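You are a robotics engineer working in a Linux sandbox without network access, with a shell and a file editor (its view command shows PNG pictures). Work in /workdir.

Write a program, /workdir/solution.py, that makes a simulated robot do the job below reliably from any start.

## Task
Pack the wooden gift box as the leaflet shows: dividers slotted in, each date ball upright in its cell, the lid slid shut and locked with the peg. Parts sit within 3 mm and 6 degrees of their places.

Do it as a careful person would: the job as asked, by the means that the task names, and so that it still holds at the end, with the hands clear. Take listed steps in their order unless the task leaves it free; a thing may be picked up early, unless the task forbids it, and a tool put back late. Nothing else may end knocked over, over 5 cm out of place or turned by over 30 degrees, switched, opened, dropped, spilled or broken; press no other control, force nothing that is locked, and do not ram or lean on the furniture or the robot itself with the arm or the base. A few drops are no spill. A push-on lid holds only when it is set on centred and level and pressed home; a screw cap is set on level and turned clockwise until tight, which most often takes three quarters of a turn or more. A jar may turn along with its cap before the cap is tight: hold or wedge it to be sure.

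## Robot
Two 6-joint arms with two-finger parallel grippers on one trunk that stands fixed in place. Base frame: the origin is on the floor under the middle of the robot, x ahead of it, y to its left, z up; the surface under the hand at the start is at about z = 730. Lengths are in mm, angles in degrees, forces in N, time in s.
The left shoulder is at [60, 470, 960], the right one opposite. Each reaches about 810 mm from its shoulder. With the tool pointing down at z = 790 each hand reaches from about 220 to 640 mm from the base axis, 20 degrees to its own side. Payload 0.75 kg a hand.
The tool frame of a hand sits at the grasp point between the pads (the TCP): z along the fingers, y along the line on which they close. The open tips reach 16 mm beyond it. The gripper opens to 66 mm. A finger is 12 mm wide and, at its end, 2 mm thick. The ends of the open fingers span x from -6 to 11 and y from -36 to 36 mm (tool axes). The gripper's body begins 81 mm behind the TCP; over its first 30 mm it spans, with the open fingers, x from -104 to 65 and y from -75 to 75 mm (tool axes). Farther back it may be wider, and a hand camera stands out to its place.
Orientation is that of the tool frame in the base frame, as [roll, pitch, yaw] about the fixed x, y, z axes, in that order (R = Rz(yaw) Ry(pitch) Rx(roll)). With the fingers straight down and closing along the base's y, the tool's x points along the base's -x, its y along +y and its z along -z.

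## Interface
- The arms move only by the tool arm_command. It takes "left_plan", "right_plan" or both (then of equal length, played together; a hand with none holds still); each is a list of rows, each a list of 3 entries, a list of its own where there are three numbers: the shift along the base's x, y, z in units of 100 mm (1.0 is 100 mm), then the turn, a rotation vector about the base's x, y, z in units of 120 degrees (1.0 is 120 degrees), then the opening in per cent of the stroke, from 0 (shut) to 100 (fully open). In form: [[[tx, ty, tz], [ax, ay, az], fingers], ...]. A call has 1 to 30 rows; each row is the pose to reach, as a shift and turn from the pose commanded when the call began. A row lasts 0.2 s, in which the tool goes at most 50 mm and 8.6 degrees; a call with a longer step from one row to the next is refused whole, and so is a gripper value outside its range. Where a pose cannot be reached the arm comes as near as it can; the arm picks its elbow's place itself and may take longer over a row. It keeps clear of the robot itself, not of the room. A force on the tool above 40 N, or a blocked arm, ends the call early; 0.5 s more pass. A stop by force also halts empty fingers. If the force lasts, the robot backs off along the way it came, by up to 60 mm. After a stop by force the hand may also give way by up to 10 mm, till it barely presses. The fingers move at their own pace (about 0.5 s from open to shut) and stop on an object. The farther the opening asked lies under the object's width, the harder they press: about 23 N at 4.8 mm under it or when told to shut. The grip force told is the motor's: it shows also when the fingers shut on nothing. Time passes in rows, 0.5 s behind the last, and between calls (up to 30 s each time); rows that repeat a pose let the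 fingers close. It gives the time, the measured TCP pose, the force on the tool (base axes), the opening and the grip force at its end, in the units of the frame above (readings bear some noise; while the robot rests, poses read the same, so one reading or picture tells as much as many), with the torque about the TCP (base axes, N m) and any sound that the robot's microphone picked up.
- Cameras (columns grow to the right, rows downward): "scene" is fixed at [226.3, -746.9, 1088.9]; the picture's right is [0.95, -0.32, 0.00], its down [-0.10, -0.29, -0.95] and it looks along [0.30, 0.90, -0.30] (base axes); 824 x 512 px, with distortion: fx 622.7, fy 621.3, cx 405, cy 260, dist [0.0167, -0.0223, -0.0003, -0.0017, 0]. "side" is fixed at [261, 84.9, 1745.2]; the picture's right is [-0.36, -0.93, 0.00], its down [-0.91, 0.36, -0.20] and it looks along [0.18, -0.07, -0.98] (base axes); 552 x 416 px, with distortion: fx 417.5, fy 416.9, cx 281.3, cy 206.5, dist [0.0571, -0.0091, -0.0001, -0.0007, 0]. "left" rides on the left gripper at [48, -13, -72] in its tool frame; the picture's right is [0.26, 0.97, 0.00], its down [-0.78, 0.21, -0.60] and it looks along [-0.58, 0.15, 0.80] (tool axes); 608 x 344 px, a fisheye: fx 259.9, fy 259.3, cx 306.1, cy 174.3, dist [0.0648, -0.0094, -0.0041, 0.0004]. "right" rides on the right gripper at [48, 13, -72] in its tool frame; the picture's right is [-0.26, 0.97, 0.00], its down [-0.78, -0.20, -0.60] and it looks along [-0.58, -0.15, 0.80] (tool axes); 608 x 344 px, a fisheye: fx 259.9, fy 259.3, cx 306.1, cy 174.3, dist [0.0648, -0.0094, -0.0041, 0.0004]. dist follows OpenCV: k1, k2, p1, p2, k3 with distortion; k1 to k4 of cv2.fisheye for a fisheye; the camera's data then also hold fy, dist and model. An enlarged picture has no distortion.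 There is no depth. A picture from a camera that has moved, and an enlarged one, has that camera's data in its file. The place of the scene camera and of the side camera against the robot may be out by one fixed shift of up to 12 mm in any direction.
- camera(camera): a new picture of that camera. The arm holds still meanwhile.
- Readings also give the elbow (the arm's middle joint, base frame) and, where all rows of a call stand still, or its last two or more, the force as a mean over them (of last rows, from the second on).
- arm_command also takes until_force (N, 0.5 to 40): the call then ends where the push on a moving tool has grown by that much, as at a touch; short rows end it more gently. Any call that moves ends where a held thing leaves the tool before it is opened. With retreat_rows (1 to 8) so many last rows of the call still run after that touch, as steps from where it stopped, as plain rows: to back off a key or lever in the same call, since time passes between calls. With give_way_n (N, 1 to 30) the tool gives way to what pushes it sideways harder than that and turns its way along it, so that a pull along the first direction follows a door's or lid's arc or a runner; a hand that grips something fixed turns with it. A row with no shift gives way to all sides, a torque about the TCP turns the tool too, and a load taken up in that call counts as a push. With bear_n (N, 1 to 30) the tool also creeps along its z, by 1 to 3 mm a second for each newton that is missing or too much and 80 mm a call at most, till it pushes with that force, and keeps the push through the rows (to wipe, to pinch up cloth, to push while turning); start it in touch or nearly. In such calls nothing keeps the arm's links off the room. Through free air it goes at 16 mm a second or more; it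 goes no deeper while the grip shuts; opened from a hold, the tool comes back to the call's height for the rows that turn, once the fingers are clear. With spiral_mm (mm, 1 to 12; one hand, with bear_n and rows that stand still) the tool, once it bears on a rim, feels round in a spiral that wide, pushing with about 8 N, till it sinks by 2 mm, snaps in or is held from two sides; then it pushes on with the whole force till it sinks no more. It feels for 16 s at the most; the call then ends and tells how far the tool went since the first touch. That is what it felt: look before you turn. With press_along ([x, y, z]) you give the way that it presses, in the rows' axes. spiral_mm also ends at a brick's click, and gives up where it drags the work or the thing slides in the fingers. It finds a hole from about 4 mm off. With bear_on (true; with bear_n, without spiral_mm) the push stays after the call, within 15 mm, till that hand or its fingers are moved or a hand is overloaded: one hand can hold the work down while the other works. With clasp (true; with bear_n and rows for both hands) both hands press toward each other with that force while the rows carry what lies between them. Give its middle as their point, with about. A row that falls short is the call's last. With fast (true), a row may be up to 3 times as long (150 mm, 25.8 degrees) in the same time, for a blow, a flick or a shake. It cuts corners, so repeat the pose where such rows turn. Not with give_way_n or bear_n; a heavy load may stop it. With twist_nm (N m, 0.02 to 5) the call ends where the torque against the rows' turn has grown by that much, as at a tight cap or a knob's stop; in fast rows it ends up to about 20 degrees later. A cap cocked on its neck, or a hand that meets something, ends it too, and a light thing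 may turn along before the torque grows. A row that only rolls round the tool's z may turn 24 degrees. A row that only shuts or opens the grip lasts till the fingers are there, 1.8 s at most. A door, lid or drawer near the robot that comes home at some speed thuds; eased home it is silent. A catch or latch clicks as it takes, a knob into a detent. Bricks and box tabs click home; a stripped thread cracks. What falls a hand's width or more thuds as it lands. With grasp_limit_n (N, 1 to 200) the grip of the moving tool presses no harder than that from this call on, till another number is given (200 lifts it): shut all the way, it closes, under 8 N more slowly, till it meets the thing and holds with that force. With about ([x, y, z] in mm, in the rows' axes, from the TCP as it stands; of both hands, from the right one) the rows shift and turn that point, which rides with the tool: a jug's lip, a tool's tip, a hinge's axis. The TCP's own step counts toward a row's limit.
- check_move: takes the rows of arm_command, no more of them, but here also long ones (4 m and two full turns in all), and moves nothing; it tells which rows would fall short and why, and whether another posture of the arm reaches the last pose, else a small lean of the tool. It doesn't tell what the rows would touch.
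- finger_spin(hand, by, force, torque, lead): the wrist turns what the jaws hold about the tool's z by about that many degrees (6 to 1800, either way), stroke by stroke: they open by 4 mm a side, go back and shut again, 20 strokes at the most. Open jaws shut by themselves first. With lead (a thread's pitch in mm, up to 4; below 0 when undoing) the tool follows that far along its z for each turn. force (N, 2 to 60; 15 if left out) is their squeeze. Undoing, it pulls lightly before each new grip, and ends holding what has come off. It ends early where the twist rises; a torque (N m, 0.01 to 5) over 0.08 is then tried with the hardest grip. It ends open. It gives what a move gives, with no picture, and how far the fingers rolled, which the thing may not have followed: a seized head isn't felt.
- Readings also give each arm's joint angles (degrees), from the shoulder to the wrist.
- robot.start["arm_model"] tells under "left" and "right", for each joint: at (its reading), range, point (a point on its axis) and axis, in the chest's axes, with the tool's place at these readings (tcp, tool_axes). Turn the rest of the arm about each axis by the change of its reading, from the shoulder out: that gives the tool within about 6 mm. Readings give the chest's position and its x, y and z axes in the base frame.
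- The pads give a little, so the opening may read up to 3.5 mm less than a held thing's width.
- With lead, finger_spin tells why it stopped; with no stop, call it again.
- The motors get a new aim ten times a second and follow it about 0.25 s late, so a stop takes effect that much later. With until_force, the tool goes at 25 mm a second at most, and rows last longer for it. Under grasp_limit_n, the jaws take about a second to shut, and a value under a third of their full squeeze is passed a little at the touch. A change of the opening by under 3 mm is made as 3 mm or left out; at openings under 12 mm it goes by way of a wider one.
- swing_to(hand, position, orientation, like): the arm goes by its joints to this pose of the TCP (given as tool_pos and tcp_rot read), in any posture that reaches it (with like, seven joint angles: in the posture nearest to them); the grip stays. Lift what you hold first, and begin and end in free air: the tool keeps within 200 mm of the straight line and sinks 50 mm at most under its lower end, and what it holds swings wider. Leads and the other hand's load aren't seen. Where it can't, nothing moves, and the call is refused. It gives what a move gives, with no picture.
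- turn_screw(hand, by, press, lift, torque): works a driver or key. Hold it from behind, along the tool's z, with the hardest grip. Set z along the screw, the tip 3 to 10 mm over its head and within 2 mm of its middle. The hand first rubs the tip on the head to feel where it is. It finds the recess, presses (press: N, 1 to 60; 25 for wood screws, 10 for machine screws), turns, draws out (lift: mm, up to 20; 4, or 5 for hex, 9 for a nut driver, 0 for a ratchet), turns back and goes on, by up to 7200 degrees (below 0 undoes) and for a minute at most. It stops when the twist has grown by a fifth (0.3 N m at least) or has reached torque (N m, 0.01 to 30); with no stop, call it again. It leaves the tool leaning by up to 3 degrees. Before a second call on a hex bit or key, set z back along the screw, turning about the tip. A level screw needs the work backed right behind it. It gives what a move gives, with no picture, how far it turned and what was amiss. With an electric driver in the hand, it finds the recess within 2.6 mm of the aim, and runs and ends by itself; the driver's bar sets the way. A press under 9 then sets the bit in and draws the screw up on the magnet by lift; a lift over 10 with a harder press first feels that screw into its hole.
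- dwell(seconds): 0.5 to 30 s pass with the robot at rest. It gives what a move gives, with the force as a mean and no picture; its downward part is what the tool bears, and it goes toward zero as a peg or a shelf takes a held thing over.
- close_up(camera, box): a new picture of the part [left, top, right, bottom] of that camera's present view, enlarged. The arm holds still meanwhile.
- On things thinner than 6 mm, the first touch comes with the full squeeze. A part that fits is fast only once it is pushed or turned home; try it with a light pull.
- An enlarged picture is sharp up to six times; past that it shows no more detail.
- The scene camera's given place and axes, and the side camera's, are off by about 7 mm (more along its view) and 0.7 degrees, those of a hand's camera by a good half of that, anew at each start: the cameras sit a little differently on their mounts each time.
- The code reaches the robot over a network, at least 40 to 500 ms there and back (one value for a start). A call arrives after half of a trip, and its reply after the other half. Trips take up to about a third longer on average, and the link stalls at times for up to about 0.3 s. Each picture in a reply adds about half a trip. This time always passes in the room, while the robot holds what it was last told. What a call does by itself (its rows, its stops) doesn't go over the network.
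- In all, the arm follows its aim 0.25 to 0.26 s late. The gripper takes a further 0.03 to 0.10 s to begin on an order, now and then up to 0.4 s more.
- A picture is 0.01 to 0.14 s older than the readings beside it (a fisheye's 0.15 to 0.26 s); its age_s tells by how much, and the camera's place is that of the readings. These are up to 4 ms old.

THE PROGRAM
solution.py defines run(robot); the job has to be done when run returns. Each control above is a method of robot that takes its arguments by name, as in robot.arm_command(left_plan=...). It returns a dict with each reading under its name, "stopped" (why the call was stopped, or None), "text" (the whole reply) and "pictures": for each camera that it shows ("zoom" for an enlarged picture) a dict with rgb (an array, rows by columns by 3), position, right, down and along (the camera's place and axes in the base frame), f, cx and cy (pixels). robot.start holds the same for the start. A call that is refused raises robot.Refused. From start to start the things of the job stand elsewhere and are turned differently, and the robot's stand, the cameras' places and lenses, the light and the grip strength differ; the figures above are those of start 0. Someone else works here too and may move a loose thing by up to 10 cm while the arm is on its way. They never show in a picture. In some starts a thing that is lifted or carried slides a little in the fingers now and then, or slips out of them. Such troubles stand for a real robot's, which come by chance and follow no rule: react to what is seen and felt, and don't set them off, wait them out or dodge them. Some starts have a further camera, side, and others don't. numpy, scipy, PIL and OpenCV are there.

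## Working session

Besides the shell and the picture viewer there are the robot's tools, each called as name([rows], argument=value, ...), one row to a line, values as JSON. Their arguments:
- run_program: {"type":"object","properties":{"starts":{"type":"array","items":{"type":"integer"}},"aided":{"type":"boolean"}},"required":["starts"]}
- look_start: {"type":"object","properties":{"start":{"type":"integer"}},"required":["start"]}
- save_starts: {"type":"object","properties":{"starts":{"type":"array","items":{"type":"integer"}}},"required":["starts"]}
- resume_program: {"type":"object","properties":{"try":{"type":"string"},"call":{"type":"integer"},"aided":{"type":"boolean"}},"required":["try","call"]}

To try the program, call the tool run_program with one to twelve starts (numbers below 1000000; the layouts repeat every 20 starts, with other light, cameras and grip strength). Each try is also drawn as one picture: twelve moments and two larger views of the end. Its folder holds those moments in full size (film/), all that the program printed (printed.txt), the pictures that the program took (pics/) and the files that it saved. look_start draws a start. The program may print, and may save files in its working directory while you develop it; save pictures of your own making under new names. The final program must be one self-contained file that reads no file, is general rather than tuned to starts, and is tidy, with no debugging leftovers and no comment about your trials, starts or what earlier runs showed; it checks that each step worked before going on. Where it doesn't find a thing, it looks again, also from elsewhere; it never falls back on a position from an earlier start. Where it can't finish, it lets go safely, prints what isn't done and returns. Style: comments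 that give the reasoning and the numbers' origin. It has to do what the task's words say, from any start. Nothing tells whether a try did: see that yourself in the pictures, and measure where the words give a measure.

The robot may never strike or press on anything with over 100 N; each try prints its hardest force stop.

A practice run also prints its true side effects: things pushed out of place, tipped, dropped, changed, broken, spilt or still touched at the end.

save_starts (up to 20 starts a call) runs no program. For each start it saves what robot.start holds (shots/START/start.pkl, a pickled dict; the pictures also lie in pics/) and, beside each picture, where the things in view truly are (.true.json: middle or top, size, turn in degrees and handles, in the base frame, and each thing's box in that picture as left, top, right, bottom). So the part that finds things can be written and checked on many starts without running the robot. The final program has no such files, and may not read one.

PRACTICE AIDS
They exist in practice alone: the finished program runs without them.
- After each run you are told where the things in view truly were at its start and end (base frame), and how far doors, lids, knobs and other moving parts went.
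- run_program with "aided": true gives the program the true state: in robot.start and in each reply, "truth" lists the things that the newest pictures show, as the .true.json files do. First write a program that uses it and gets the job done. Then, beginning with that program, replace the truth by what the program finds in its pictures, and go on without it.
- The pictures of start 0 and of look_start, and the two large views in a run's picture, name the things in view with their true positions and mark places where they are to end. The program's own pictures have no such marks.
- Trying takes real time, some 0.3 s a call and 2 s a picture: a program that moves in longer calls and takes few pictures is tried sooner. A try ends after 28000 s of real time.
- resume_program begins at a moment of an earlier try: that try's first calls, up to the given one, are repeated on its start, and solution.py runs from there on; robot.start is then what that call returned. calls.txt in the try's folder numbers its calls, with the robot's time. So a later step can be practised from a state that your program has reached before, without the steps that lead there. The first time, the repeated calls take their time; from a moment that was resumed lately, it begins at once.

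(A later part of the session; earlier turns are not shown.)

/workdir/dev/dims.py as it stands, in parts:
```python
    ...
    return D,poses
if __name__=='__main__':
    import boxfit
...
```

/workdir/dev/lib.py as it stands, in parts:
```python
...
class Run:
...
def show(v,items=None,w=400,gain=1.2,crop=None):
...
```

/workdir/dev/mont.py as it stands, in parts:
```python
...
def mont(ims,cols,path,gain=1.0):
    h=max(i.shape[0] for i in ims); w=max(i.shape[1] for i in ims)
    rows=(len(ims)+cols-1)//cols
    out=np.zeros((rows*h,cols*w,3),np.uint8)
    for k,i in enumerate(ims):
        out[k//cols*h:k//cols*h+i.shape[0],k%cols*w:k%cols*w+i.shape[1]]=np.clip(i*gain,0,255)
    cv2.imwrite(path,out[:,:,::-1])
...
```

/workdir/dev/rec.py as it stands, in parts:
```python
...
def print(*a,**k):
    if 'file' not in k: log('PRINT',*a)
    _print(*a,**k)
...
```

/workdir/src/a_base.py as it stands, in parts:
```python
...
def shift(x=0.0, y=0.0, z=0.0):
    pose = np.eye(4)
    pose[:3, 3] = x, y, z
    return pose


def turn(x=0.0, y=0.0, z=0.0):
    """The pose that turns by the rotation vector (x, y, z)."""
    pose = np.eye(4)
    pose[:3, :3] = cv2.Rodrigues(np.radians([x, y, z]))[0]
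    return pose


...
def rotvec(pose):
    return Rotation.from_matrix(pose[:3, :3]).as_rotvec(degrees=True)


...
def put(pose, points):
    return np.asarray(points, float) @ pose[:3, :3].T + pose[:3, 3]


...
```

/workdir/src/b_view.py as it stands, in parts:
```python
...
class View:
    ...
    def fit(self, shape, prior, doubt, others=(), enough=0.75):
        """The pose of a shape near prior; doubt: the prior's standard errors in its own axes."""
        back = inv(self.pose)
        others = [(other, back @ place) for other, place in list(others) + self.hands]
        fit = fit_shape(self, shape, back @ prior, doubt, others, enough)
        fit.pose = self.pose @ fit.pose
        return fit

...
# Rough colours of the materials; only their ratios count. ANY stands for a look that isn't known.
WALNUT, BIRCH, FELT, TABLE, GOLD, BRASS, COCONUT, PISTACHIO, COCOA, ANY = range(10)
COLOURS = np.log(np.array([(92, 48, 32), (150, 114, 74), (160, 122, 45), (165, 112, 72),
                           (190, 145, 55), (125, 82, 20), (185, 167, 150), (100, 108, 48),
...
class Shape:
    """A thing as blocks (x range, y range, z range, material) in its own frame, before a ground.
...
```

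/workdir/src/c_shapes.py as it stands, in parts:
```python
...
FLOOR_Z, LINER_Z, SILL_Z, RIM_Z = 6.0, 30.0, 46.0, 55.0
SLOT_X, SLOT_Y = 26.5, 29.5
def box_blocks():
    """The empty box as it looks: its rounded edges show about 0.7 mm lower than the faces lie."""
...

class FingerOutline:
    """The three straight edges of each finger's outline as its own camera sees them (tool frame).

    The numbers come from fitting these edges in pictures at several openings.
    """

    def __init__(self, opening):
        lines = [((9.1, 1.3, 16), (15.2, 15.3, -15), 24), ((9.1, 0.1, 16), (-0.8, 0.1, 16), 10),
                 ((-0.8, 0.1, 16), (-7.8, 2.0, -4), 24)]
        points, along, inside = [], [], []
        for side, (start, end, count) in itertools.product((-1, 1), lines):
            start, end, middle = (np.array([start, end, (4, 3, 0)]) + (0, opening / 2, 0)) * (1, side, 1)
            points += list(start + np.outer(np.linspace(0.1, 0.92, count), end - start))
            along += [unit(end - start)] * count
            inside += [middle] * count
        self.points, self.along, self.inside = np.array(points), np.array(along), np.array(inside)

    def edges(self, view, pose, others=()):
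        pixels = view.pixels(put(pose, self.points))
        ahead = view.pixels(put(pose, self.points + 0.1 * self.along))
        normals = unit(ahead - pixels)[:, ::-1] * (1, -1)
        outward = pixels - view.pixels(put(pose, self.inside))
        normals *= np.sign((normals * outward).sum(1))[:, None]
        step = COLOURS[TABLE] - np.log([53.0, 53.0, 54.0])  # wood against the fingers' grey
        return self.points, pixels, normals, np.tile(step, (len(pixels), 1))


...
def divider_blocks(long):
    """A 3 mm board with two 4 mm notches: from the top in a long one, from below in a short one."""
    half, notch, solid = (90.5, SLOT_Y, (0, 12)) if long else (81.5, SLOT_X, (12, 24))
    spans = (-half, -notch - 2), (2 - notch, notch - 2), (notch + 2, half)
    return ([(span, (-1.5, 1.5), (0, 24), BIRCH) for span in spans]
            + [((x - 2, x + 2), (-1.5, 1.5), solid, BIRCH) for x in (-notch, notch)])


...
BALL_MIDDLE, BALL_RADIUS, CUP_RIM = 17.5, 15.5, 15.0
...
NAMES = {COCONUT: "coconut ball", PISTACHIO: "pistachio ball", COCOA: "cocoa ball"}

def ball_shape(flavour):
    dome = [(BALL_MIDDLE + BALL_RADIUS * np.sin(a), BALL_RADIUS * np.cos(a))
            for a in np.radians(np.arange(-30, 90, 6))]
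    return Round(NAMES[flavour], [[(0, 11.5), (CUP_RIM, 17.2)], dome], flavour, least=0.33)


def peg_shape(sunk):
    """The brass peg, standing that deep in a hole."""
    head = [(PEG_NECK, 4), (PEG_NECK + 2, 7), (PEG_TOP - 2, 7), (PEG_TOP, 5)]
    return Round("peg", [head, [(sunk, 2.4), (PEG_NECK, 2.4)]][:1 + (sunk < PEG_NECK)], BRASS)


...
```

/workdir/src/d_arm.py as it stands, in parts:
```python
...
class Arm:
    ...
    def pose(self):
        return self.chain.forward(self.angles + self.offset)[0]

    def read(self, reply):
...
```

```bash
    st['balls']={k:(s.own,p) for k,(s,p) in job.balls.items()}
    for A in job.arms:
        d={k:v for k,v in A.__dict__.items() if k not in('robot','chain','whole','reply')}; d['chain']=A.chain.__dict__; d['whole']=small(A.whole); d['reply']={k:v for k,v in A.reply.items() if k not in('pictures','text','truth')}; st[A.side]=d
    st['calls']=CALLS[0]; st['index']=index
    STATES[index]=(CALLS[0],base64.b64encode(zlib.compress(pickle.dumps(st))).decode())
STATES={}
def restore(robot,txt):
    st=pickle.loads(zlib.decompress(base64.b64decode(txt))); job=Packer.__new__(Packer); CALLS[0]=st.pop('calls'); index=st.pop('index')
    for side in ('left','right'):
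        d=st.pop(side); A=Arm.__new__(Arm); A.__dict__.update(d); A.robot=robot; A.chain=Chain.__new__(Chain); A.chain.__dict__.update(d['chain']); A.whole=View(d['whole']); setattr(job,side,A)
    job.__dict__.update(st); job.robot=robot; job.arms=(job.left,job.right); job.build([]); job.balls={k:(ball_shape(o),p) for k,(o,p) in job.balls.items()}
    return job,index
_print=print
def print(*a,**k):
    if 'file' not in k: log('PRINT',*a)
    _print(*a,**k)
def run(robot):
    robot=Counted(robot); job,index=restore(robot,STATE) if 'STATE' in globals() else (Packer(robot),0)
    try:
        if 'exp' in globals(): return exp(robot,job)
        steps=job.steps()
        for k in range(index,min(len(steps),globals().get('UNTIL',99))):
            if not any(a.load for a in job.arms): save(job,k)
            log('STEP',k,steps[k][0],'t=%d'%CLOCK[0])
            if not job.persist(*steps[k]):
                print('Not done from',k,steps[k][0]); job.let_go(); break
            if k==0: log('CAL',job.left.offset,job.right.offset)
            if steps[k][0].endswith('ball') or 'balls' in steps[k][0]: log('BALLS',{c:(p[:2,3]-(53*c[0],59*c[1])).round(1).tolist() for c,(s,p) in job.balls.items()})
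        else:
            if not any(a.load for a in job.arms): save(job,k+1)
    except Exception: traceback.print_exc(limit=-3,file=sys.stdout)
    finally: pickle.dump(dict(fits=REC,states=STATES),open('out.pkl','wb'))
E
cat > dev/mk.sh <<'E'
#!/bin/bash
# mk.sh [extra.py] -> solution.py = library + harness (+ extra)
cat /workdir/src/[a-y]_*.py /workdir/dev/rec.py "$@" > /workdir/solution.py
E
cat > dev/rs.sh <<'E'
#!/bin/bash
# rs.sh run step [extra.py] -> solution.py resuming before that step
(cat /workdir/src/[a-y]_*.py /workdir/dev/rec.py; python3 -c "
import pickle,sys
c,t=pickle.load(open('/workdir/runs/$1/out.pkl','rb'))['states'][$2]; print('STATE=%r'%t); print('resume at call',c,file=sys.stderr)"; shift 2; [ -n "$1" ] && cat "$@") > /workdir/solution.py
E
cat > dev/lib.py <<'E'
import glob,pickle,sys,time,json,os,hashlib
sys.path.insert(0,'/workdir/dev')
for f in sorted(glob.glob('/workdir/src/[a-y]_*.py')): exec(compile(open(f).read(),f,'exec'))
from mont import mont
np.set_printoptions(precision=2,suppress=True,linewidth=200)
def pic(path):
    d=json.load(open(path.replace('.png','.json'))); d['rgb']=cv2.imread(path)[:,:,::-1].copy(); return View(d)
def unpack(p):
    cls=globals()[p[0]]; s=cls.__new__(cls); s.__dict__.update(p[1]); return s
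class Run:
    def __init__(s,name):
        s.dir=glob.glob(f'/workdir/runs/{name}*')[0]; s.fits=pickle.load(open(s.dir+'/out.pkl','rb'))['fits']
        idx=s.dir+'/index.json'
        if not os.path.exists(idx): json.dump({hashlib.md5(np.ascontiguousarray(cv2.imread(f)[:,:,::-1])).hexdigest():f for f in glob.glob(s.dir+'/pics/*.png')},open(idx,'w'))
        s.index=json.load(open(idx))
    def __getitem__(s,k):
        d=s.fits[k]; v=pic(s.index[d['md5']]); v.pose=d['pose']; v.hands=[(unpack(a),p) for a,p in d['hands']]
        v.shape=unpack(d['shape']); v.others=[(unpack(a),p) for a,p in d['others']]; v.prior=d['prior']; v.fitted=d['fit']; v.doubt=d['doubt']; v.by=d['by']; v.share=d['share']; v.call=d['call']
        return v
def show(v,items=None,w=400,gain=1.2,crop=None):
    im=np.clip(v.rgb*gain,0,255).astype(np.uint8); x0=y0=0
    if crop: x0,y0,x1,y1=[int(c*n) for c,n in zip(crop,(v.width,v.height)*2)]; im=im[y0:y1,x0:x1]
    scale=w/im.shape[1]; im=np.ascontiguousarray(cv2.resize(im,None,fx=scale,fy=scale,interpolation=cv2.INTER_CUBIC if scale>1 else cv2.INTER_AREA))
    b=inv(v.pose); oth=[(s,b@p) for s,p in getattr(v,'others',[])+v.hands]
    for shape,T in ([(v.shape,v.fitted)] if items is None else items):
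        P,px,n,st=shape.edges(v,b@T,oth)
        if not len(P): continue
        off,found=edge_offsets(v,px,n,st,2)
        for u,ok in zip((px-[x0,y0]+.5)*scale-.5,found&(abs(off)<1)):
            if 0<=u[0]<im.shape[1]-1 and 0<=u[1]<im.shape[0]-1: im[int(round(u[1])),int(round(u[0]))]=(0,255,255) if ok else (255,0,255)
    return im
def fitw(im,w): return cv2.resize(im,(w,int(im.shape[0]*w/im.shape[1])),interpolation=cv2.INTER_AREA)
E
cat > dev/v.py <<'E'
from lib import *
R=Run(sys.argv[1]); w=int(sys.argv[2]); ims=[]
for n in sys.argv[4:]:
    v=R[int(n)]; im=show(v,w=w); cv2.putText(im,n,(4,14),0,.5,(255,255,255)); ims.append(im)
mont(ims,int(sys.argv[3]),'/workdir/pics/m.png'); print('drawn')
E
dev/mk.sh && python3 -c "
import ast; ast.parse(open('/workdir/solution.py').read())" && python3 -m pyflakes solution.py 2>/dev/null | head; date
```

```text
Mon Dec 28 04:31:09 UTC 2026
```

run_program(starts=[3,5], aided=true)

```text
start 3: the program ran to its end; ended at 582 s after 438 calls; force stops 0; side effects: none; picture: runs/018_start3/film.png
truly, at the start (base frame, mm): wooden gift box middle [479.0, 50.0, 757.0], turned -89.0 degrees; long divider middle [419.0, 290.0, 752.0], turned -90.0 degrees; short divider middle [355.0, 290.0, 752.0], turned -90.0 degrees; long divider middle [451.0, 290.0, 752.0], turned -90.0 degrees; short divider middle [387.0, 290.0, 752.0], turned -90.0 degrees; coconut date ball middle [448.0, -135.0, 756.0], turned -90.0 degrees; coconut date ball middle [448.0, -205.0, 756.0], turned -90.0 degrees; coconut date ball middle [448.0, -275.0, 756.0], turned -90.0 degrees; pistachio date ball middle [523.0, -135.0, 756.0], turned -90.0 degrees; pistachio date ball middle [523.0, -205.0, 756.0], turned -90.0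 degrees; pistachio date ball middle [523.0, -275.0, 756.0], turned -90.0 degrees; cocoa date ball middle [598.0, -135.0, 756.0], turned -90.0 degrees; cocoa date ball middle [598.0, -205.0, 756.0], turned -90.0 degrees; cocoa date ball middle [598.0, -275.0, 756.0], turned -90.0 degrees; sliding window lid middle [570.0, 290.0, 757.0], turned -90.0 degrees; brass peg middle [383.0, -291.0, 760.0], turned -90.0 degrees
truly, at the end (base frame, mm): wooden gift box middle [383.0, 32.0, 757.0], turned -90.0 degrees; long divider middle [357.0, 29.0, 748.0], turned -90.0 degrees; short divider middle [383.0, 58.0, 748.0], turned 0.0 degrees; long divider middle [409.0, 29.0, 748.0], turned -90.0 degrees; short divider middle [383.0, 0.0, 748.0], turned 0.0 degrees; coconut date ball middle [328.0, -29.0, 752.0], turned -132.0 degrees; coconut date ball middle [384.0, 29.0, 752.0], turned -125.0 degrees; coconut date ball middle [437.0, 89.0, 752.0], turned -76.0 degrees; pistachio date ball middle [438.0, 29.0, 752.0], turned -136.0 degrees; pistachio date ball middle [384.0, -30.0, 752.0], turned -30.0 degrees; pistachio date ball middle [328.0, 89.0, 752.0], turned -112.0 degrees; cocoa date ball middle [598.0, -135.0, 756.0], turned -90.0 degrees; cocoa date ball middle [598.0, -205.0, 756.0], turned -90.0 degrees; cocoa date ball middle [598.0, -275.0, 756.0], turned -90.0 degrees; sliding window lid middle [570.0, 290.0, 757.0], turned -90.0 degrees; brass peg middle [383.0, -291.0, 760.0], turned -90.0 degrees
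Trouble with a pistachio ball: the pistachio ball isn't seen where it should be.
Trouble with a pistachio ball: no pistachio ball is to be seen.
Trouble with a pistachio ball: no pistachio ball is to be seen.
Trouble with a pistachio ball: no pistachio ball is to be seen.
Trouble with a pistachio ball: no pistachio ball is to be seen.
Not done from 12 a pistachio ball

start 5: the program ran to its end; ended at 827 s after 490 calls; force stops 0; side effects: none; picture: runs/018_start5/film.png
truly, at the start (base frame, mm): wooden gift box middle [537.0, 49.0, 757.0], turned -80.0 degrees; long divider middle [411.0, 308.0, 752.0], turned -88.0 degrees; short divider middle [347.0, 306.0, 752.0], turned -88.0 degrees; long divider middle [443.0, 309.0, 752.0], turned -88.0 degrees; short divider middle [379.0, 307.0, 752.0], turned -88.0 degrees; coconut date ball middle [445.0, -146.0, 756.0], turned -93.0 degrees; coconut date ball middle [442.0, -216.0, 756.0], turned -93.0 degrees; coconut date ball middle [439.0, -286.0, 756.0], turned -93.0 degrees; pistachio date ball middle [520.0, -150.0, 756.0], turned -93.0 degrees; pistachio date ball middle [517.0, -219.0, 756.0], turned -93.0 degrees; pistachio date ball middle [514.0, -289.0, 756.0], turned -93.0 degrees; cocoa date ball middle [595.0, -153.0, 756.0], turned -93.0 degrees; cocoa date ball middle [592.0, -223.0, 756.0], turned -93.0 degrees; cocoa date ball middle [589.0, -293.0, 756.0], turned -93.0 degrees; sliding window lid middle [562.0, 313.0, 757.0], turned -88.0 degrees; brass peg middle [373.0, -298.0, 760.0], turned -93.0 degrees
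truly, at the end (base frame, mm): wooden gift box middle [372.0, 40.0, 757.0], turned -88.0 degrees; long divider middle [346.0, 37.0, 748.0], turned -88.0 degrees; short divider middle [371.0, 67.0, 748.0], turned 2.0 degrees; long divider middle [399.0, 38.0, 748.0], turned -88.0 degrees; short divider middle [373.0, 8.0, 748.0], turned 2.0 degrees; coconut date ball middle [322.0, -24.0, 752.0], turned -131.0 degrees; coconut date ball middle [373.0, 38.0, 752.0], turned -125.0 degrees; coconut date ball middle [424.0, 99.0, 752.0], turned -77.0 degrees; pistachio date ball middle [427.0, 39.0, 752.0], turned -126.0 degrees; pistachio date ball middle [374.0, -20.0, 752.0], turned -30.0 degrees; pistachio date ball middle [317.0, 95.0, 752.0], turned -113.0 degrees; cocoa date ball middle [335.0, 53.0, 773.0], turned -141.0 degrees; cocoa date ball middle [313.0, 38.0, 752.0], turned -108.0 degrees; cocoa date ball middle [429.0, -19.0, 752.0], turned -109.0 degrees; sliding window lid middle [562.0, 313.0, 757.0], turned -88.0 degrees; brass peg middle [373.0, -298.0, 760.0], turned -93.0 degrees
Trouble with a coconut ball: the right arm doesn't reach [ 431. -295.  767.].
Trouble with a cocoa ball: the cocoa ball isn't seen where it should be.
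Trouble with a cocoa ball: the right arm was stopped: stopped in row 3 (right hand): the held thing left the tool; the commanded pose is now the measured one.
Trouble with a cocoa ball: the right arm was stopped: stopped in row 6 (right hand): the held thing left the tool; the commanded pose is now the measured one.
Trouble with a cocoa ball: the right arm was stopped: stopped in row 7 (right hand): the held thing left the tool; the commanded pose is now the measured one.
Trouble with a cocoa ball: no cocoa ball is to be seen.
Not done from 14 a cocoa ball
```

```bash
cd /workdir; grep -n -A40 "STEP 12" runs/018_start3/log.txt | cut -c1-150 | head -30; echo; grep -n -B22 -A1 "PRINT" runs/018_start5/log.txt | cut -c1-170 | grep -v "get_clear" | sed -n '20,100p'
```

```text
482:333 STEP 12 a pistachio ball t=454
483-334   move r move<search [ 490. -215.  890.] by 226.6 miss [0.4 0.9 2. ] F [ 4.5  4.  -0.5]
484-335 #251 find_round<find pistachio_ball 0.87 75 [ 3.5 -0.2  1.2  0.  -0.  -0. ] @ [ 519.  -131.2  741.2]
485-336   move r move<take [ 519.4 -132.3  813.8] by 116.9 miss [-0.6  0.1 -0.1] F [ 5.   2.8 -1.5]
486-337 #252 take<take_ball pistachio_ball 0.81 66 [-1.6  0.1  0.3  0.   0.  -0. ] @ [ 517.8 -132.4  741.5]
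487-338   move r move<take [ 518.2 -133.4  769.1] by 44.6 miss [ 1.6 -0.5  2. ] F [-1.   0.  -0.1]
488-339   move r move<settle [ 518.2 -133.4  769.1] by 2.7 miss [-0.1 -1.6 -0.7] F [ 2.8  1.1 -1.1]
489-340   move r settle<take [ 518.2 -133.4  768.8] by 1.6 miss [0.6 0.4 0.4] F [ 8.2  4.8 -1.3]
490-341 #253 take<take_ball pistachio_ball 0.80 64 [-0.2  0.2 -1.1 -0.  -0.   0. ] @ [ 517.5 -132.4  740.3]
491-342 grip right 0 -> 33.1 2.2
492-343   move r move<rise [ 518.3 -133.8  827.1] by 58.0 miss [-2.1 -1.1 -1.3] F [-5.5 -3.4 -2.8]
493-344 #254 take_ball<add_ball pistachio_ball 0.87 40 [ 0.7 -0.5 -0.4  0.  -0.   0. ] @ [ 516.1 -133.4  796.6]
494-345   move r move<carry [430.2  30.1 827.3] by 186.1 miss [-3.2  1.6 -3.3] F [ 9.4 14.2 -0.5]
495-346   move r move<carry [430.1  30.1 805.3] by 19.1 miss [-1.5  0.2 -4.2] F [ 2.7  4.5 -1.8]
496-347 #255 add_ball<<module> box 0.81 147 [-1.4  1.  -0.4  0.2 -0.1 -0. ] @ [376.7  31.5 729.8]
497-347 #256 add_ball<<module> pistachio_ball 0.88 21 [ 0.  -0.2  0.  -0.   0.   0. ] @ [429.7  30.9 771.9]
498-348   move r move<carry [428.5  31.1 777.1] by 24.1 miss [ 0.3 -0.  -0.2] F [ 7.  11.3 -1.4]
499-349   move r move<carry [428.5  31.2 767.1] by 9.9 miss [1.5 2.1 2.5] F [ 7.3 11.2 -2.4]
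500-350 #257 look<set_ball_down box 0.88 51 [-0.6 -0.2  0.8  0.2  0.3  0.1] @ [376.1  31.4 730.5]
501-350 #258 set_ball_down<add_ball pistachio_ball 0.76 31 [ 0.   0.1  0.1  0.  -0.  -0. ] @ [431.2  34.5 740.5]
502-351   move r move<settle [428.   30.8 767.4] by 3.9 miss [-0.4 -1.  -2.8] F [ 3.5  5.2 -2.7]
503-352 #259 look<set_ball_down box 0.82 55 [ 1.3  0.1 -2.4  0.2  1.2 -0.2] @ [377.4  31.5 728.1]
504-352 #260 set_ball_down<add_ball pistachio_ball 0.72 21 [0.2 0.2 0.6 0.  0.  0. ] @ [428.9  31.1 736. ]
505-353   move r settle<set_ball_down [429.2  30.7 764.7] by 1.9 miss [0.9 0.3 0.1] F [10.5 16.3 -4.2]
506-354 #261 look<set_ball_down box 0.83 54 [ 0.  -0.1 -0.3 -0.1  1.1  0. ] @ [377.4  31.4 727.7]
507-354 #262 set_ball_down<add_ball pistachio_ball 0.66 23 [-0.1  0.3  0.7  0.   0.   0. ] @ [431.   32.8 736.3]
508-355   move r settle<set_ball_down [429.6  30.2 764.3] by 1.1 miss [0.4 0.5 3.2] F [-5.1 -7.9 -0.6]
509-356 grip right 39 -> 39.2 0.1
510-357 #263 look<set_ball_down box 0.80 69 [ 0.2  0.4 -0.3 -0.1  1.1  0. ] @ [377.6  31.8 727.5]
511-357 #264 set_ball_down<add_ball pistachio_ball 0.30 21 [ 1.5 -0.6  0.  -0.  -0.  -0. ] @ [432.2  31.8 732.4]

223-158 #111 find_round<find coconut_ball 0.08 8 [-11.2   4.1  -0.9  -0.   -0.   -0. ] @ [ 676.8 -170.4  739.1]
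224-159   move r move<take [ 434.5 -294.9  813.2] by 122.9 miss [3.2 1.4 3.7] F [ 2.5  1.1 -0.6]
225-160 #112 take<take_ball coconut_ball 0.72 57 [-3.  -0.9 -0.7  0.  -0.  -0. ] @ [ 433.7 -293.9  740.1]
226:160 PRINT Trouble with a coconut ball: the right arm doesn't reach [ 431. -295.  767.].
227-161 grip left 66.0 -> 65.9 0.0
--
545-395 #258 look<set_ball_down box 0.58 58 [-1.3  0.1  1.5 -0.1  1.4  0.4] @ [372.3  29.1 730.7]
546-395 #259 set_ball_down<add_ball cocoa_ball 0.53 29 [-0.2 -0.1 -0.2  0.  -0.   0. ] @ [321.9  29.  736.7]
547-395 #260 set_ball_down<add_ball cocoa_ball 0.53 29 [-0.2 -0.1 -0.2  0.  -0.  -0. ] @ [321.9  29.  736.6]
548-396   move r move<settle [325.5  28.8 774.8] by 2.6 miss [ 1.2 -0.7 -0.3] F [-1.8 -3.8 -2.8]
549-397 #261 look<set_ball_down box 0.61 56 [ 0.4 -0.1 -0.2 -0.2  0.7 -0.1] @ [373.4  28.9 729.6]
550-397 #262 look<set_ball_down box 0.62 57 [ 0.1 -0.1  0.  -0.2  0.9 -0.1] @ [373.1  28.9 729.9]
551-397 #263 set_ball_down<add_ball cocoa_ball 0.58 32 [-0.3 -0.  -0.   0.  -0.   0. ] @ [321.2  28.  738.4]
552-398   move r settle<set_ball_down [325.9  28.7 774.4] by 1.0 miss [ 1.   0.4 -0.5] F [ 9.7 16.7 -3.6]
553-399 grip right 39 -> 39.4 0.0
554-400 #264 look<set_ball_down box 0.55 64 [ 0.2  0.4 -0.3 -0.2  0.7  0.1] @ [373.6  29.3 729.4]
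555-400 #265 look<set_ball_down box 0.74 138 [ 4.2 -0.5 -1.4 -0.   0.8  0.6] @ [377.6  28.4 728.3]
556-400 #266 set_ball_down<add_ball cocoa_ball 0.45 30 [-2.9  1.8  0.  -0.  -0.   0. ] @ [321.8  29.4 735.1]
557-400 #267 set_ball_down<add_ball cocoa_ball 0.48 32 [-3.   1.9  0.3 -0.  -0.   0. ] @ [321.7  29.5 735.4]
558-401 grip right 0 -> 28.8 3.5
559-402 #268 look<set_ball_down box 0.68 88 [ 0.2 -0.5 -1.  -0.1  0.1 -0. ] @ [377.8  27.9 727.3]
560-402 #269 look<set_ball_down box 0.68 95 [ 0.2 -0.4 -1.  -0.1  0.1 -0. ] @ [377.8  28.  727.3]
561-402 #270 set_ball_down<add_ball cocoa_ball 0.54 26 [-0.  -0.7 -0.1  0.  -0.   0. ] @ [321.8  28.7 734.9]
562-403   move r settle<set_ball_down [329.8  27.3 774.2] by 3.4 miss [-0.4  0.   0.2] F [5.6 8.9 0. ]
563-404 #271 look<set_ball_down box 0.35 47 [ 0.1  0.8  1.3 -0.4  1.1 -0.8] @ [377.9  28.7 728.6]
564-404 #272 look<set_ball_down box 0.88 156 [14.3 -0.8  0.6 -0.1  3.8 -0. ] @ [392.1  27.4 727.8]
565-404 #273 set_ball_down<add_ball cocoa_ball 0.14 3 [-0.2 -0.5 -0.   0.  -0.  -0. ] @ [324.3  27.4 735.2]
566-404 #274 set_ball_down<add_ball cocoa_ball 0.15 2 [-4.2  3.1 -0.7 -0.  -0.   0. ] @ [320.2  30.9 734.6]
567:404 PRINT Trouble with a cocoa ball: the cocoa ball isn't seen where it should be.
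568-405 grip left 66.0 -> 65.9 0.2
--
579-419   move r settle<add_ball [326.3  28.9 789.3] by 2.9 miss [-0.5 -0.2 -0. ] F [-2.1 -4.  -1.6]
580-420   move r move<carry [326.4  28.8 777.7] by 11.6 miss [-0.2 -2.   0.6] F [-3.6 -8.3 -3.2]
581-421 #278 look<set_ball_down box 0.60 61 [-1.1 -0.5 -1.1 -0.2  0.7 -0.5] @ [373.8  28.9 729.4]
582-421 #279 look<set_ball_down box 0.63 102 [-1.  -0.1 -0.5 -0.5  1.1 -1.8] @ [373.9  29.2 730. ]
583-421 #280 set_ball_down<add_ball cocoa_ball 0.54 29 [ 0.1  0.1 -0.3  0.  -0.   0. ] @ [321.8  26.6 738.7]
584-422   move r move<settle [325.4  30.5 778.5] by 3.7 miss [ 1.4 -0.4  3.9] F [-3.9 -6.5 -1.7]
585-423 #281 look<set_ball_down box 0.66 73 [ 0.5 -0.1  0.4 -0.2 -0.2  1.5] @ [374.4  29.1 730.4]
586-423 #282 look<set_ball_down box 0.57 62 [-0.4 -0.4 -0.9 -0.4  0.8  1.3] @ [373.5  28.8 729.1]
587-423 #283 set_ball_down<add_ball cocoa_ball 0.59 32 [ 0.1 -0.  -0.3  0.  -0.   0. ] @ [322.5  29.8 742.9]
588-424   move r move<settle [325.7  28.8 777.8] by 5.0 miss [ 0.3 -0.1 -1.7] F [-4.3 -9.  -1.6]
589-425 #284 look<set_ball_down box 0.58 49 [-0.7 -0.3 -1.1 -0.3  0.7 -0.3] @ [373.7  28.8 729.2]
590-425 #285 look<set_ball_down box 0.58 49 [-0.7 -0.3 -1.2 -0.3  0.7 -0.3] @ [373.7  28.7 729.2]
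591-425 #286 set_ball_down<add_ball cocoa_ball 0.66 35 [-0.2  0.1 -0.   0.  -0.   0. ] @ [321.4  28.3 736.8]
592-426 grip right 39 -> 38.7 0.0
593-427 #287 look<set_ball_down box 0.52 58 [-0.  -0.3  0.1 -0.3  0.7 -0.1] @ [373.7  28.4 729.3]
594-427 #288 look<set_ball_down box 0.81 167 [ 5.2 -1.1 -1.3 -0.1  0.9  0.6] @ [378.9  27.7 727.9]
595-427 #289 set_ball_down<add_ball cocoa_ball 0.34 21 [-4.7  0.9  0.  -0.  -0.  -0. ] @ [321.3  27.8 734.9]
596-427 #290 set_ball_down<add_ball cocoa_ball 0.40 24 [-5.   1.   0.3 -0.  -0.  -0. ] @ [321.   27.9 735.1]
597-428 grip right 0 -> 22.1 3.6
598-429 #291 look<set_ball_down box 0.79 115 [-0.7  2.   2.  -0.2  0.6 -0. ] @ [378.2  29.7 729.9]
599-429 #292 set_ball_down<add_ball cocoa_ball 0.57 16 [-0.   1.6 -0.1 -0.   0.   0. ] @ [320.9  29.5 735. ]
600-430 STOP arm_command stopped in row 3 (right hand): the held thing left the tool; the commanded pose is now the measured one
601:430 PRINT Trouble with a cocoa ball: the right arm was stopped: stopped in row 3 (right hand): the held thing left the tool; the commanded pose is now the measured on
602-431 grip left 66.0 -> 65.9 0.1
--
611-443 #295 find_round<find cocoa_ball 0.00 0 [-0. -0.  0.  0. -0.  0.] @ [487.   -0.5 740. ]
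612-444   move r move<take [ 594.8 -164.7  812.9] by 137.5 miss [-1.1  1.   2.9] F [-15.9  -8.7  -0.6]
613-445 #296 take<take_ball cocoa_ball 0.81 66 [ 1.8  0.7 -1.6 -0.  -0.  -0. ] @ [ 594.4 -164.2  738.7]
614-446   move r move<take [ 596.  -163.3  766.2] by 49.6 miss [-1.  -0.9 -5.9] F [18.3  9.8 -3.9]
615-447   move r move<settle [ 596.  -163.3  766.2] by 6.0 miss [1.5 0.8 0.1] F [14.6  8.4 -1. ]
616-448   move r settle<take [ 596.  -163.3  766.1] by 1.7 miss [-0.2 -0.1  1.1] F [-13.5  -6.8  -0.2]
617-449 #297 take<take_ball cocoa_ball 0.76 59 [-1.1  0.6  0.1  0.  -0.  -0. ] @ [ 593.1 -164.2  738.8]
618-450 grip right 0 -> 31.4 4.0
619-451   move r move<rise [ 597.4 -162.1  830.2] by 58.0 miss [-2.4 -1.7 -1.1] F [-4.4 -2.2 -4.3]
620-452 #298 take_ball<add_ball cocoa_ball 0.67 37 [ 0.9 -0.1 -0.7  0.   0.   0. ] @ [ 591.3 -165.6  795. ]
621-453   move r move<carry [327.   30.9 832.8] by 331.3 miss [-1.4  3.9  0.6] F [ 3.4  8.  -2.2]
622-454   move r move<carry [326.8  30.8 810.8] by 23.0 miss [-0.3 -1.9 -4.6] F [ 4.4 10.5 -2.6]
623-455 #299 add_ball<<module> box 0.77 158 [-0.7 -1.5  0.1 -0.2 -0.2  0.2] @ [374.9  29.4 730.5]
624-455 #300 add_ball<<module> cocoa_ball 0.42 16 [ 0.9 -0.3  0.2 -0.   0.  -0. ] @ [323.3  28.2 772.2]
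625-455 #301 add_ball<<module> cocoa_ball 0.49 18 [ 1.7 -0.2 -1.7 -0.   0.  -0. ] @ [324.   28.3 770.4]
626-456   move r move<carry [323.9  28.9 784.2] by 22.2 miss [ 5.4 -4.   3.8] F [-1.5 -3.1  1.1]
627-457   move r move<settle [323.9  28.9 784.2] by 7.8 miss [1.  3.1 5.1] F [0.5 0.6 0.4]
628-458   move r move<settle [323.9  28.9 784.2] by 6.0 miss [ 0.  -0.8  2.2] F [ -4.5 -10.7  -0.5]
629-459   move r move<settle [323.9  28.9 784.2] by 2.4 miss [0.6 2.9 2.4] F [ 3.4  5.9 -1.3]
630-460   move r move<settle [323.9  28.9 784.2] by 3.8 miss [1.1 0.7 1. ] F [-1.3 -2.7 -0.4]
631-461   move r settle<add_ball [323.9  28.9 784.8] by 1.4 miss [ 0.3 -0.6  0.4] F [-6.2 -9.8 -0.5]
632-462 STOP arm_command stopped in row 6 (right hand): the held thing left the tool; the commanded pose is now the measured one
633:462 PRINT Trouble with a cocoa ball: the right arm was stopped: stopped in row 6 (right hand): the held thing left the tool; the commanded pose is now the measured on
634-463 grip left 66.0 -> 65.9 0.0
635-464 STOP arm_command stopped in row 7 (right hand): the held thing left the tool; the commanded pose is now the measured one
```

```bash
cd /workdir && python3 dev/v.py 018_start5 400 3 256 261 264 265 272 288; sed -n 536,544p runs/018_start5/log.txt | cut -c1-150
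```

```text
drawn
390 #252 add_ball<<module> cocoa_ball 0.53 19 [ 0.2  0.1 -0.   0.  -0.   0. ] @ [323.4  32.5 779.4]
390 #253 add_ball<<module> cocoa_ball 0.53 19 [ 0.2  0.1 -0.   0.  -0.   0. ] @ [323.4  32.5 779.4]
391   move r move<carry [327.3  29.2 783.8] by 31.8 miss [ 0.2 -0.3 -1. ] F [ 2.   3.9 -2.7]
392   move r move<carry [327.3  29.1 773.8] by 9.0 miss [1.7 1.6 3.5] F [ -6.2 -11.3  -0.2]
393 #254 look<set_ball_down box 0.53 60 [-1.5 -0.5 -0.8 -0.3  0.7 -0.5] @ [373.6  29.1 729.2]
393 #255 look<set_ball_down box 0.53 60 [-1.5 -0.6 -0.7 -0.3  0.7 -0.6] @ [373.6  29.  729.3]
393 #256 set_ball_down<add_ball cocoa_ball 0.55 30 [-0.2 -0.1 -0.2  0.  -0.  -0. ] @ [323.7  30.6 741.2]
394   move r move<settle [326.1  29.  774. ] by 4.8 miss [ 1.2  0.2 -1.2] F [-4.7 -8.7 -2.3]
395 #257 look<set_ball_down box 0.62 65 [-0.6 -0.1  0.6 -0.2  0.9  0.1] @ [373.   29.  729.8]
```

View /workdir/pics/m.png

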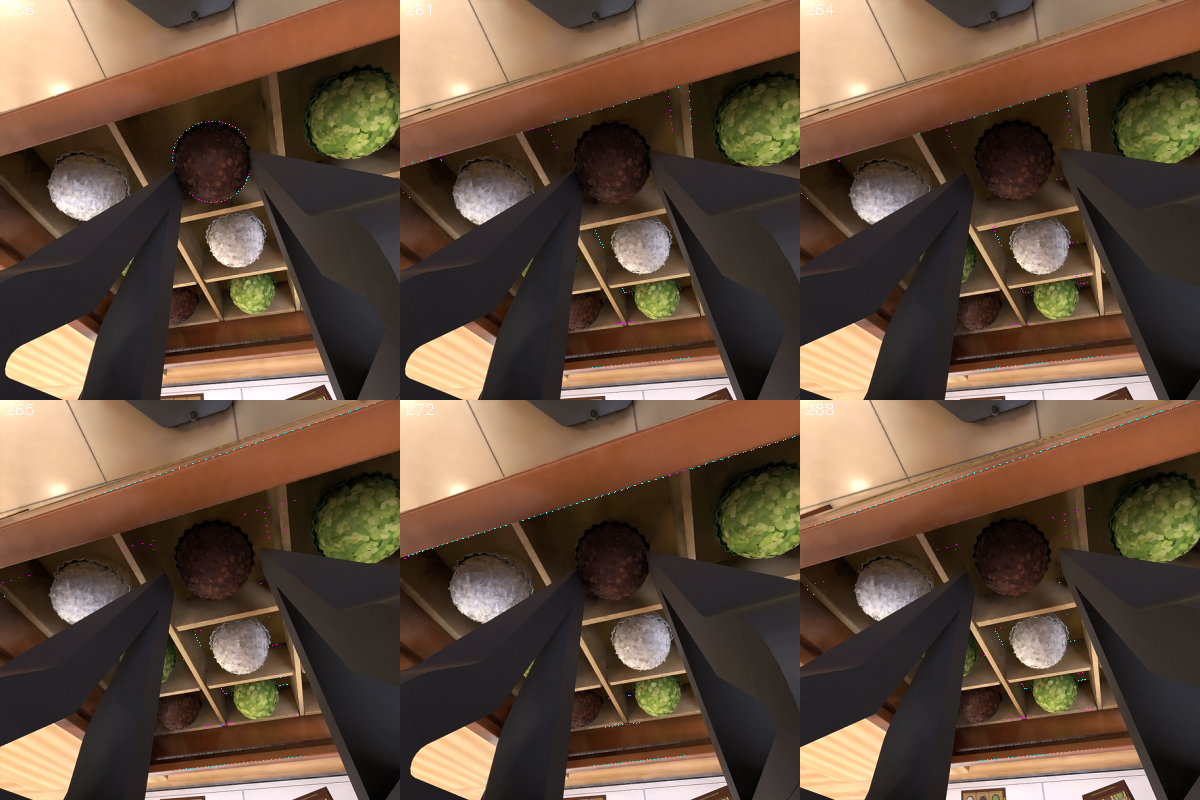

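```bash
cd /workdir && python3 - <<'E'
s=open('src/b_view.py').read()
s=s.replace("WALNUT, BIRCH, FELT, TABLE, GOLD, BRASS, COCONUT, PISTACHIO, COCOA, ANY = range(10)","# PALE is birch that faces up inside the box, where it gets more light than the sides do.\nWALNUT, BIRCH, PALE, FELT, TABLE, GOLD, BRASS, COCONUT, PISTACHIO, COCOA, ANY = range(11)")
s=s.replace("[(92, 48, 32), (150, 114, 74), (160, 122, 45)","[(92, 48, 32), (150, 114, 74), (225, 175, 118), (160, 122, 45)")
open('src/b_view.py','w').write(s)
s=open('src/c_shapes.py').read()
a=s.index("def ball_shape"); b=s.index("def peg_shape")
s=s[:a]+'''class Ball(Round):
    """A date ball in its paper cup."""

    def __init__(self, flavour):
        dome = [(BALL_MIDDLE + BALL_RADIUS * np.sin(a), BALL_RADIUS * np.cos(a))
                for a in np.radians(np.arange(-30, 90, 6))]
        super().__init__(NAMES[flavour], [[(0, 11.5), (CUP_RIM, 17.2)], dome], flavour, least=0.33)

    def cast(self, eye, rays):
        """It hides what a sphere of 18.5 mm round its middle would."""
        middle = np.array([0, 0, 15.5]) - eye
        nearest = rays @ middle
        inside = 18.5 ** 2 - middle @ middle + nearest ** 2
        hit = (inside > 0) & (nearest > 0)
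        return np.where(hit, ANY, self.ground), np.where(hit, nearest - np.sqrt(np.abs(inside)), 1e5)


'''+s[b:]
s=s.replace('''class FingerOutline:''','''def lit(blocks):
    """The blocks, with a pale skin on the top of those that reach up as far as the liners."""
    return blocks + [(xs, ys, (max(zs), max(zs) + 0.05), PALE) for xs, ys, zs, material in blocks
                     if material == BIRCH and max(zs) > LINER_Z - 1]


class FingerOutline:''')
open('src/c_shapes.py','w').write(s)
for f in ('src/f_job.py','dev/rec.py'):
    s=open(f).read(); s=s.replace('ball_shape(','Ball('); open(f,'w').write(s)
E
cat > dev/a14.py <<'E'
from lib import *
def full(top=29.6):
    blocks=box_blocks()
    for long,side in ((True,1),(True,-1),(False,-1),(False,1)):
        slot=(shift(side*SLOT_X,0,FLOOR_Z)@turn(z=90) if long else shift(0,side*SLOT_Y,FLOOR_Z)@turn(z=180))
        blocks+=[(*np.minimum(put(slot,np.array(b[:3]).T).round(3),(999,999,top)).T,BIRCH) for b in divider_blocks(long)]
    return blocks
if __name__=='__main__':
  sh=Shape('box',lit(full())); ball=Ball(COCONUT)
  for run in sys.argv[1:]:
    R=Run(run); last=None; ims=[]
    for k,d in enumerate(R.fits):
        if d['shape'][1].get('name')!='box' or 'ball' not in d['by'] or d['call']==last or d['call']>430: continue
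        last=d['call']; v=R[k]; oth=[(ball,p) for s,p in v.others]
        t=time.time(); f=v.fit(sh,v.prior,v.doubt,oth); t=time.time()-t
        print(k,d['call'],d['by'][:4],'old %.2f %3d'%(d['share'],d['count']),v.fitted[:3,3].round(1),'new %.2f %3d'%(f.share,f.count),f.pose[:3,3].round(1),rotvec(f.pose).round(1),f.spread[:3].round(1),'%.1fs'%t)
        if k in(261,271,287): v.others=oth; ims.append(show(v,[(sh,f.pose)]))
  mont(ims,3,'pics/m.png')
E
python3 dev/a14.py 018_start5 | tail -32
```

```text
183 274 look old 0.92 190 [374.5  31.  730.4] new 0.93 703 [374.6  31.7 730.1] [ 0.1 -0.3  1.2] [0.  0.  0.1] 0.2s
185 276 look old 0.92 170 [374.4  30.9 730.9] new 0.92 558 [374.8  31.8 730.1] [ 0.2 -0.3  1.3] [0.1 0.1 0.1] 0.2s
187 278 look old 0.91 171 [374.7  31.  730.6] new 0.93 567 [374.7  31.7 730.4] [ 0.1 -0.3  1.2] [0.1 0.1 0.1] 0.2s
189 280 look old 0.95 184 [375.   31.4 730.1] new 0.93 584 [374.9  32.  730.3] [ 0.1 -0.2  1.3] [0.1 0.1 0.1] 0.2s
191 283 look old 0.92 193 [374.6  31.1 730.5] new 0.93 706 [374.6  31.8 730.3] [ 0.1 -0.3  1.2] [0.  0.  0.1] 0.2s
198 297 add_ old 0.75 255 [375.8  31.3 730.4] new 0.76 871 [375.8  31.3 730.3] [ 0.3 -0.2  1.2] [0. 0. 0.] 0.3s
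201 304 look old 0.71 127 [375.4  31.  730. ] new 0.81 560 [375.3  30.6 730.3] [ 0.4 -0.1  1.2] [0.  0.1 0. ] 0.2s
203 306 look old 0.71 131 [375.6  31.1 730.2] new 0.81 585 [375.5  30.8 730.4] [ 0.3 -0.1  1.2] [0. 0. 0.] 0.2s
205 308 look old 0.71 143 [375.5  31.1 730.3] new 0.80 642 [375.3  30.6 730.7] [ 0.2 -0.2  1.2] [0. 0. 0.] 0.3s
212 326 add_ old 0.87 161 [374.8  32.3 729.9] new 0.88 777 [375.1  32.  729.6] [ 0.2 -0.2  1.3] [0.  0.  0.1] 0.2s
214 334 look old 0.66  47 [376.   32.5 727.7] new 0.88 429 [375.   31.9 729.4] [-0.  -0.3  1.2] [0. 0. 0.] 0.2s
217 336 look old 0.69  47 [376.1  32.3 727.8] new 0.87 428 [375.1  31.6 729.7] [ 0.1 -0.3  1.2] [0. 0. 0.] 0.1s
220 338 look old 0.70  46 [375.9  32.3 728.1] new 0.86 423 [375.   31.8 729.7] [-0.  -0.2  1.3] [0. 0. 0.] 0.1s
223 341 look old 0.71  45 [375.9  30.8 728.2] new 0.84 406 [374.6  32.3 730.1] [-0.1  0.   1.2] [0. 0. 0.] 0.1s
233 357 add_ old 0.92 141 [375.5  31.5 729. ] new 0.95 507 [375.6  31.5 728.9] [-0.3 -0.2  1.1] [0.1 0.  0.2] 0.1s
235 365 look old 0.85 113 [374.9  31.4 729. ] new 0.82 414 [374.9  31.5 728.9] [-0.  -0.3  1.1] [0.1 0.  0.2] 0.1s
237 367 look old 0.75  78 [374.9  31.3 729.4] new 0.78 383 [375.   31.3 729.3] [-0.1 -0.2  1.1] [0.1 0.  0.2] 0.1s
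240 369 look old 0.86  99 [375.4  31.8 731.4] new 0.82 429 [375.5  31.9 731.3] [-0.  -0.2  1.1] [0.1 0.  0.1] 0.1s
242 372 look old 0.75  91 [375.1  30.4 729.2] new 0.76 381 [375.1  30.5 729.2] [-0.6 -0.1  0.8] [0.1 0.  0.2] 0.1s
251 390 add_ old 0.77 175 [375.   29.6 730. ] new 0.86 882 [375.1  29.4 729.9] [-0.2 -0.2  0.8] [0. 0. 0.] 0.3s
254 393 look old 0.53  60 [373.6  29.1 729.2] new 0.86 519 [374.3  29.8 730.6] [-0.  -0.1  0.8] [0.  0.  0.1] 0.2s
257 395 look old 0.62  65 [373.   29.  729.8] new 0.87 505 [374.2  29.7 730.5] [-0.  -0.1  0.7] [0.1 0.  0.1] 0.2s
261 397 look old 0.61  56 [373.4  28.9 729.6] new 0.85 513 [374.3  29.7 730.7] [ 0.1 -0.1  0.8] [0.1 0.  0.1] 0.2s
264 400 look old 0.55  64 [373.6  29.3 729.4] new 0.88 630 [374.4  29.8 730.5] [-0.1 -0.1  0.8] [0.1 0.  0.1] 0.3s
268 402 look old 0.68  88 [377.8  27.9 727.3] new 0.89 495 [374.3  29.8 730.5] [-0.1 -0.   0.8] [0.1 0.1 0.1] 0.2s
271 404 look old 0.35  47 [377.9  28.7 728.6] new 0.84 514 [374.4  29.7 730.5] [-0.1 -0.1  0.8] [0.  0.  0.1] 0.2s
276 416 add_ old 0.75 199 [374.9  29.4 730.6] new 0.87 902 [375.   29.2 730.3] [-0.2 -0.1  0.8] [0. 0. 0.] 0.3s
278 421 look old 0.60  61 [373.8  28.9 729.4] new 0.87 502 [374.5  29.7 730.7] [ 0.1 -0.1  0.8] [0.1 0.  0.1] 0.2s
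281 423 look old 0.66  73 [374.4  29.1 730.4] new 0.86 537 [374.3  29.5 730.5] [-0.1 -0.   0.8] [0.1 0.  0.1] 0.2s
284 425 look old 0.58  49 [373.7  28.8 729.2] new 0.88 477 [374.3  29.5 730.5] [-0.1 -0.1  0.8] [0.1 0.  0.1] 0.2s
287 427 look old 0.52  58 [373.7  28.4 729.3] new 0.86 629 [374.3  29.3 730.6] [-0.1 -0.   0.8] [0.1 0.  0.1] 0.3s
291 429 look old 0.79 115 [378.2  29.7 729.9] new 0.72 311 [378.5  27.5 727.4] [-1.3 -0.3  0.9] [0.  0.1 0.1] 0.8s
```

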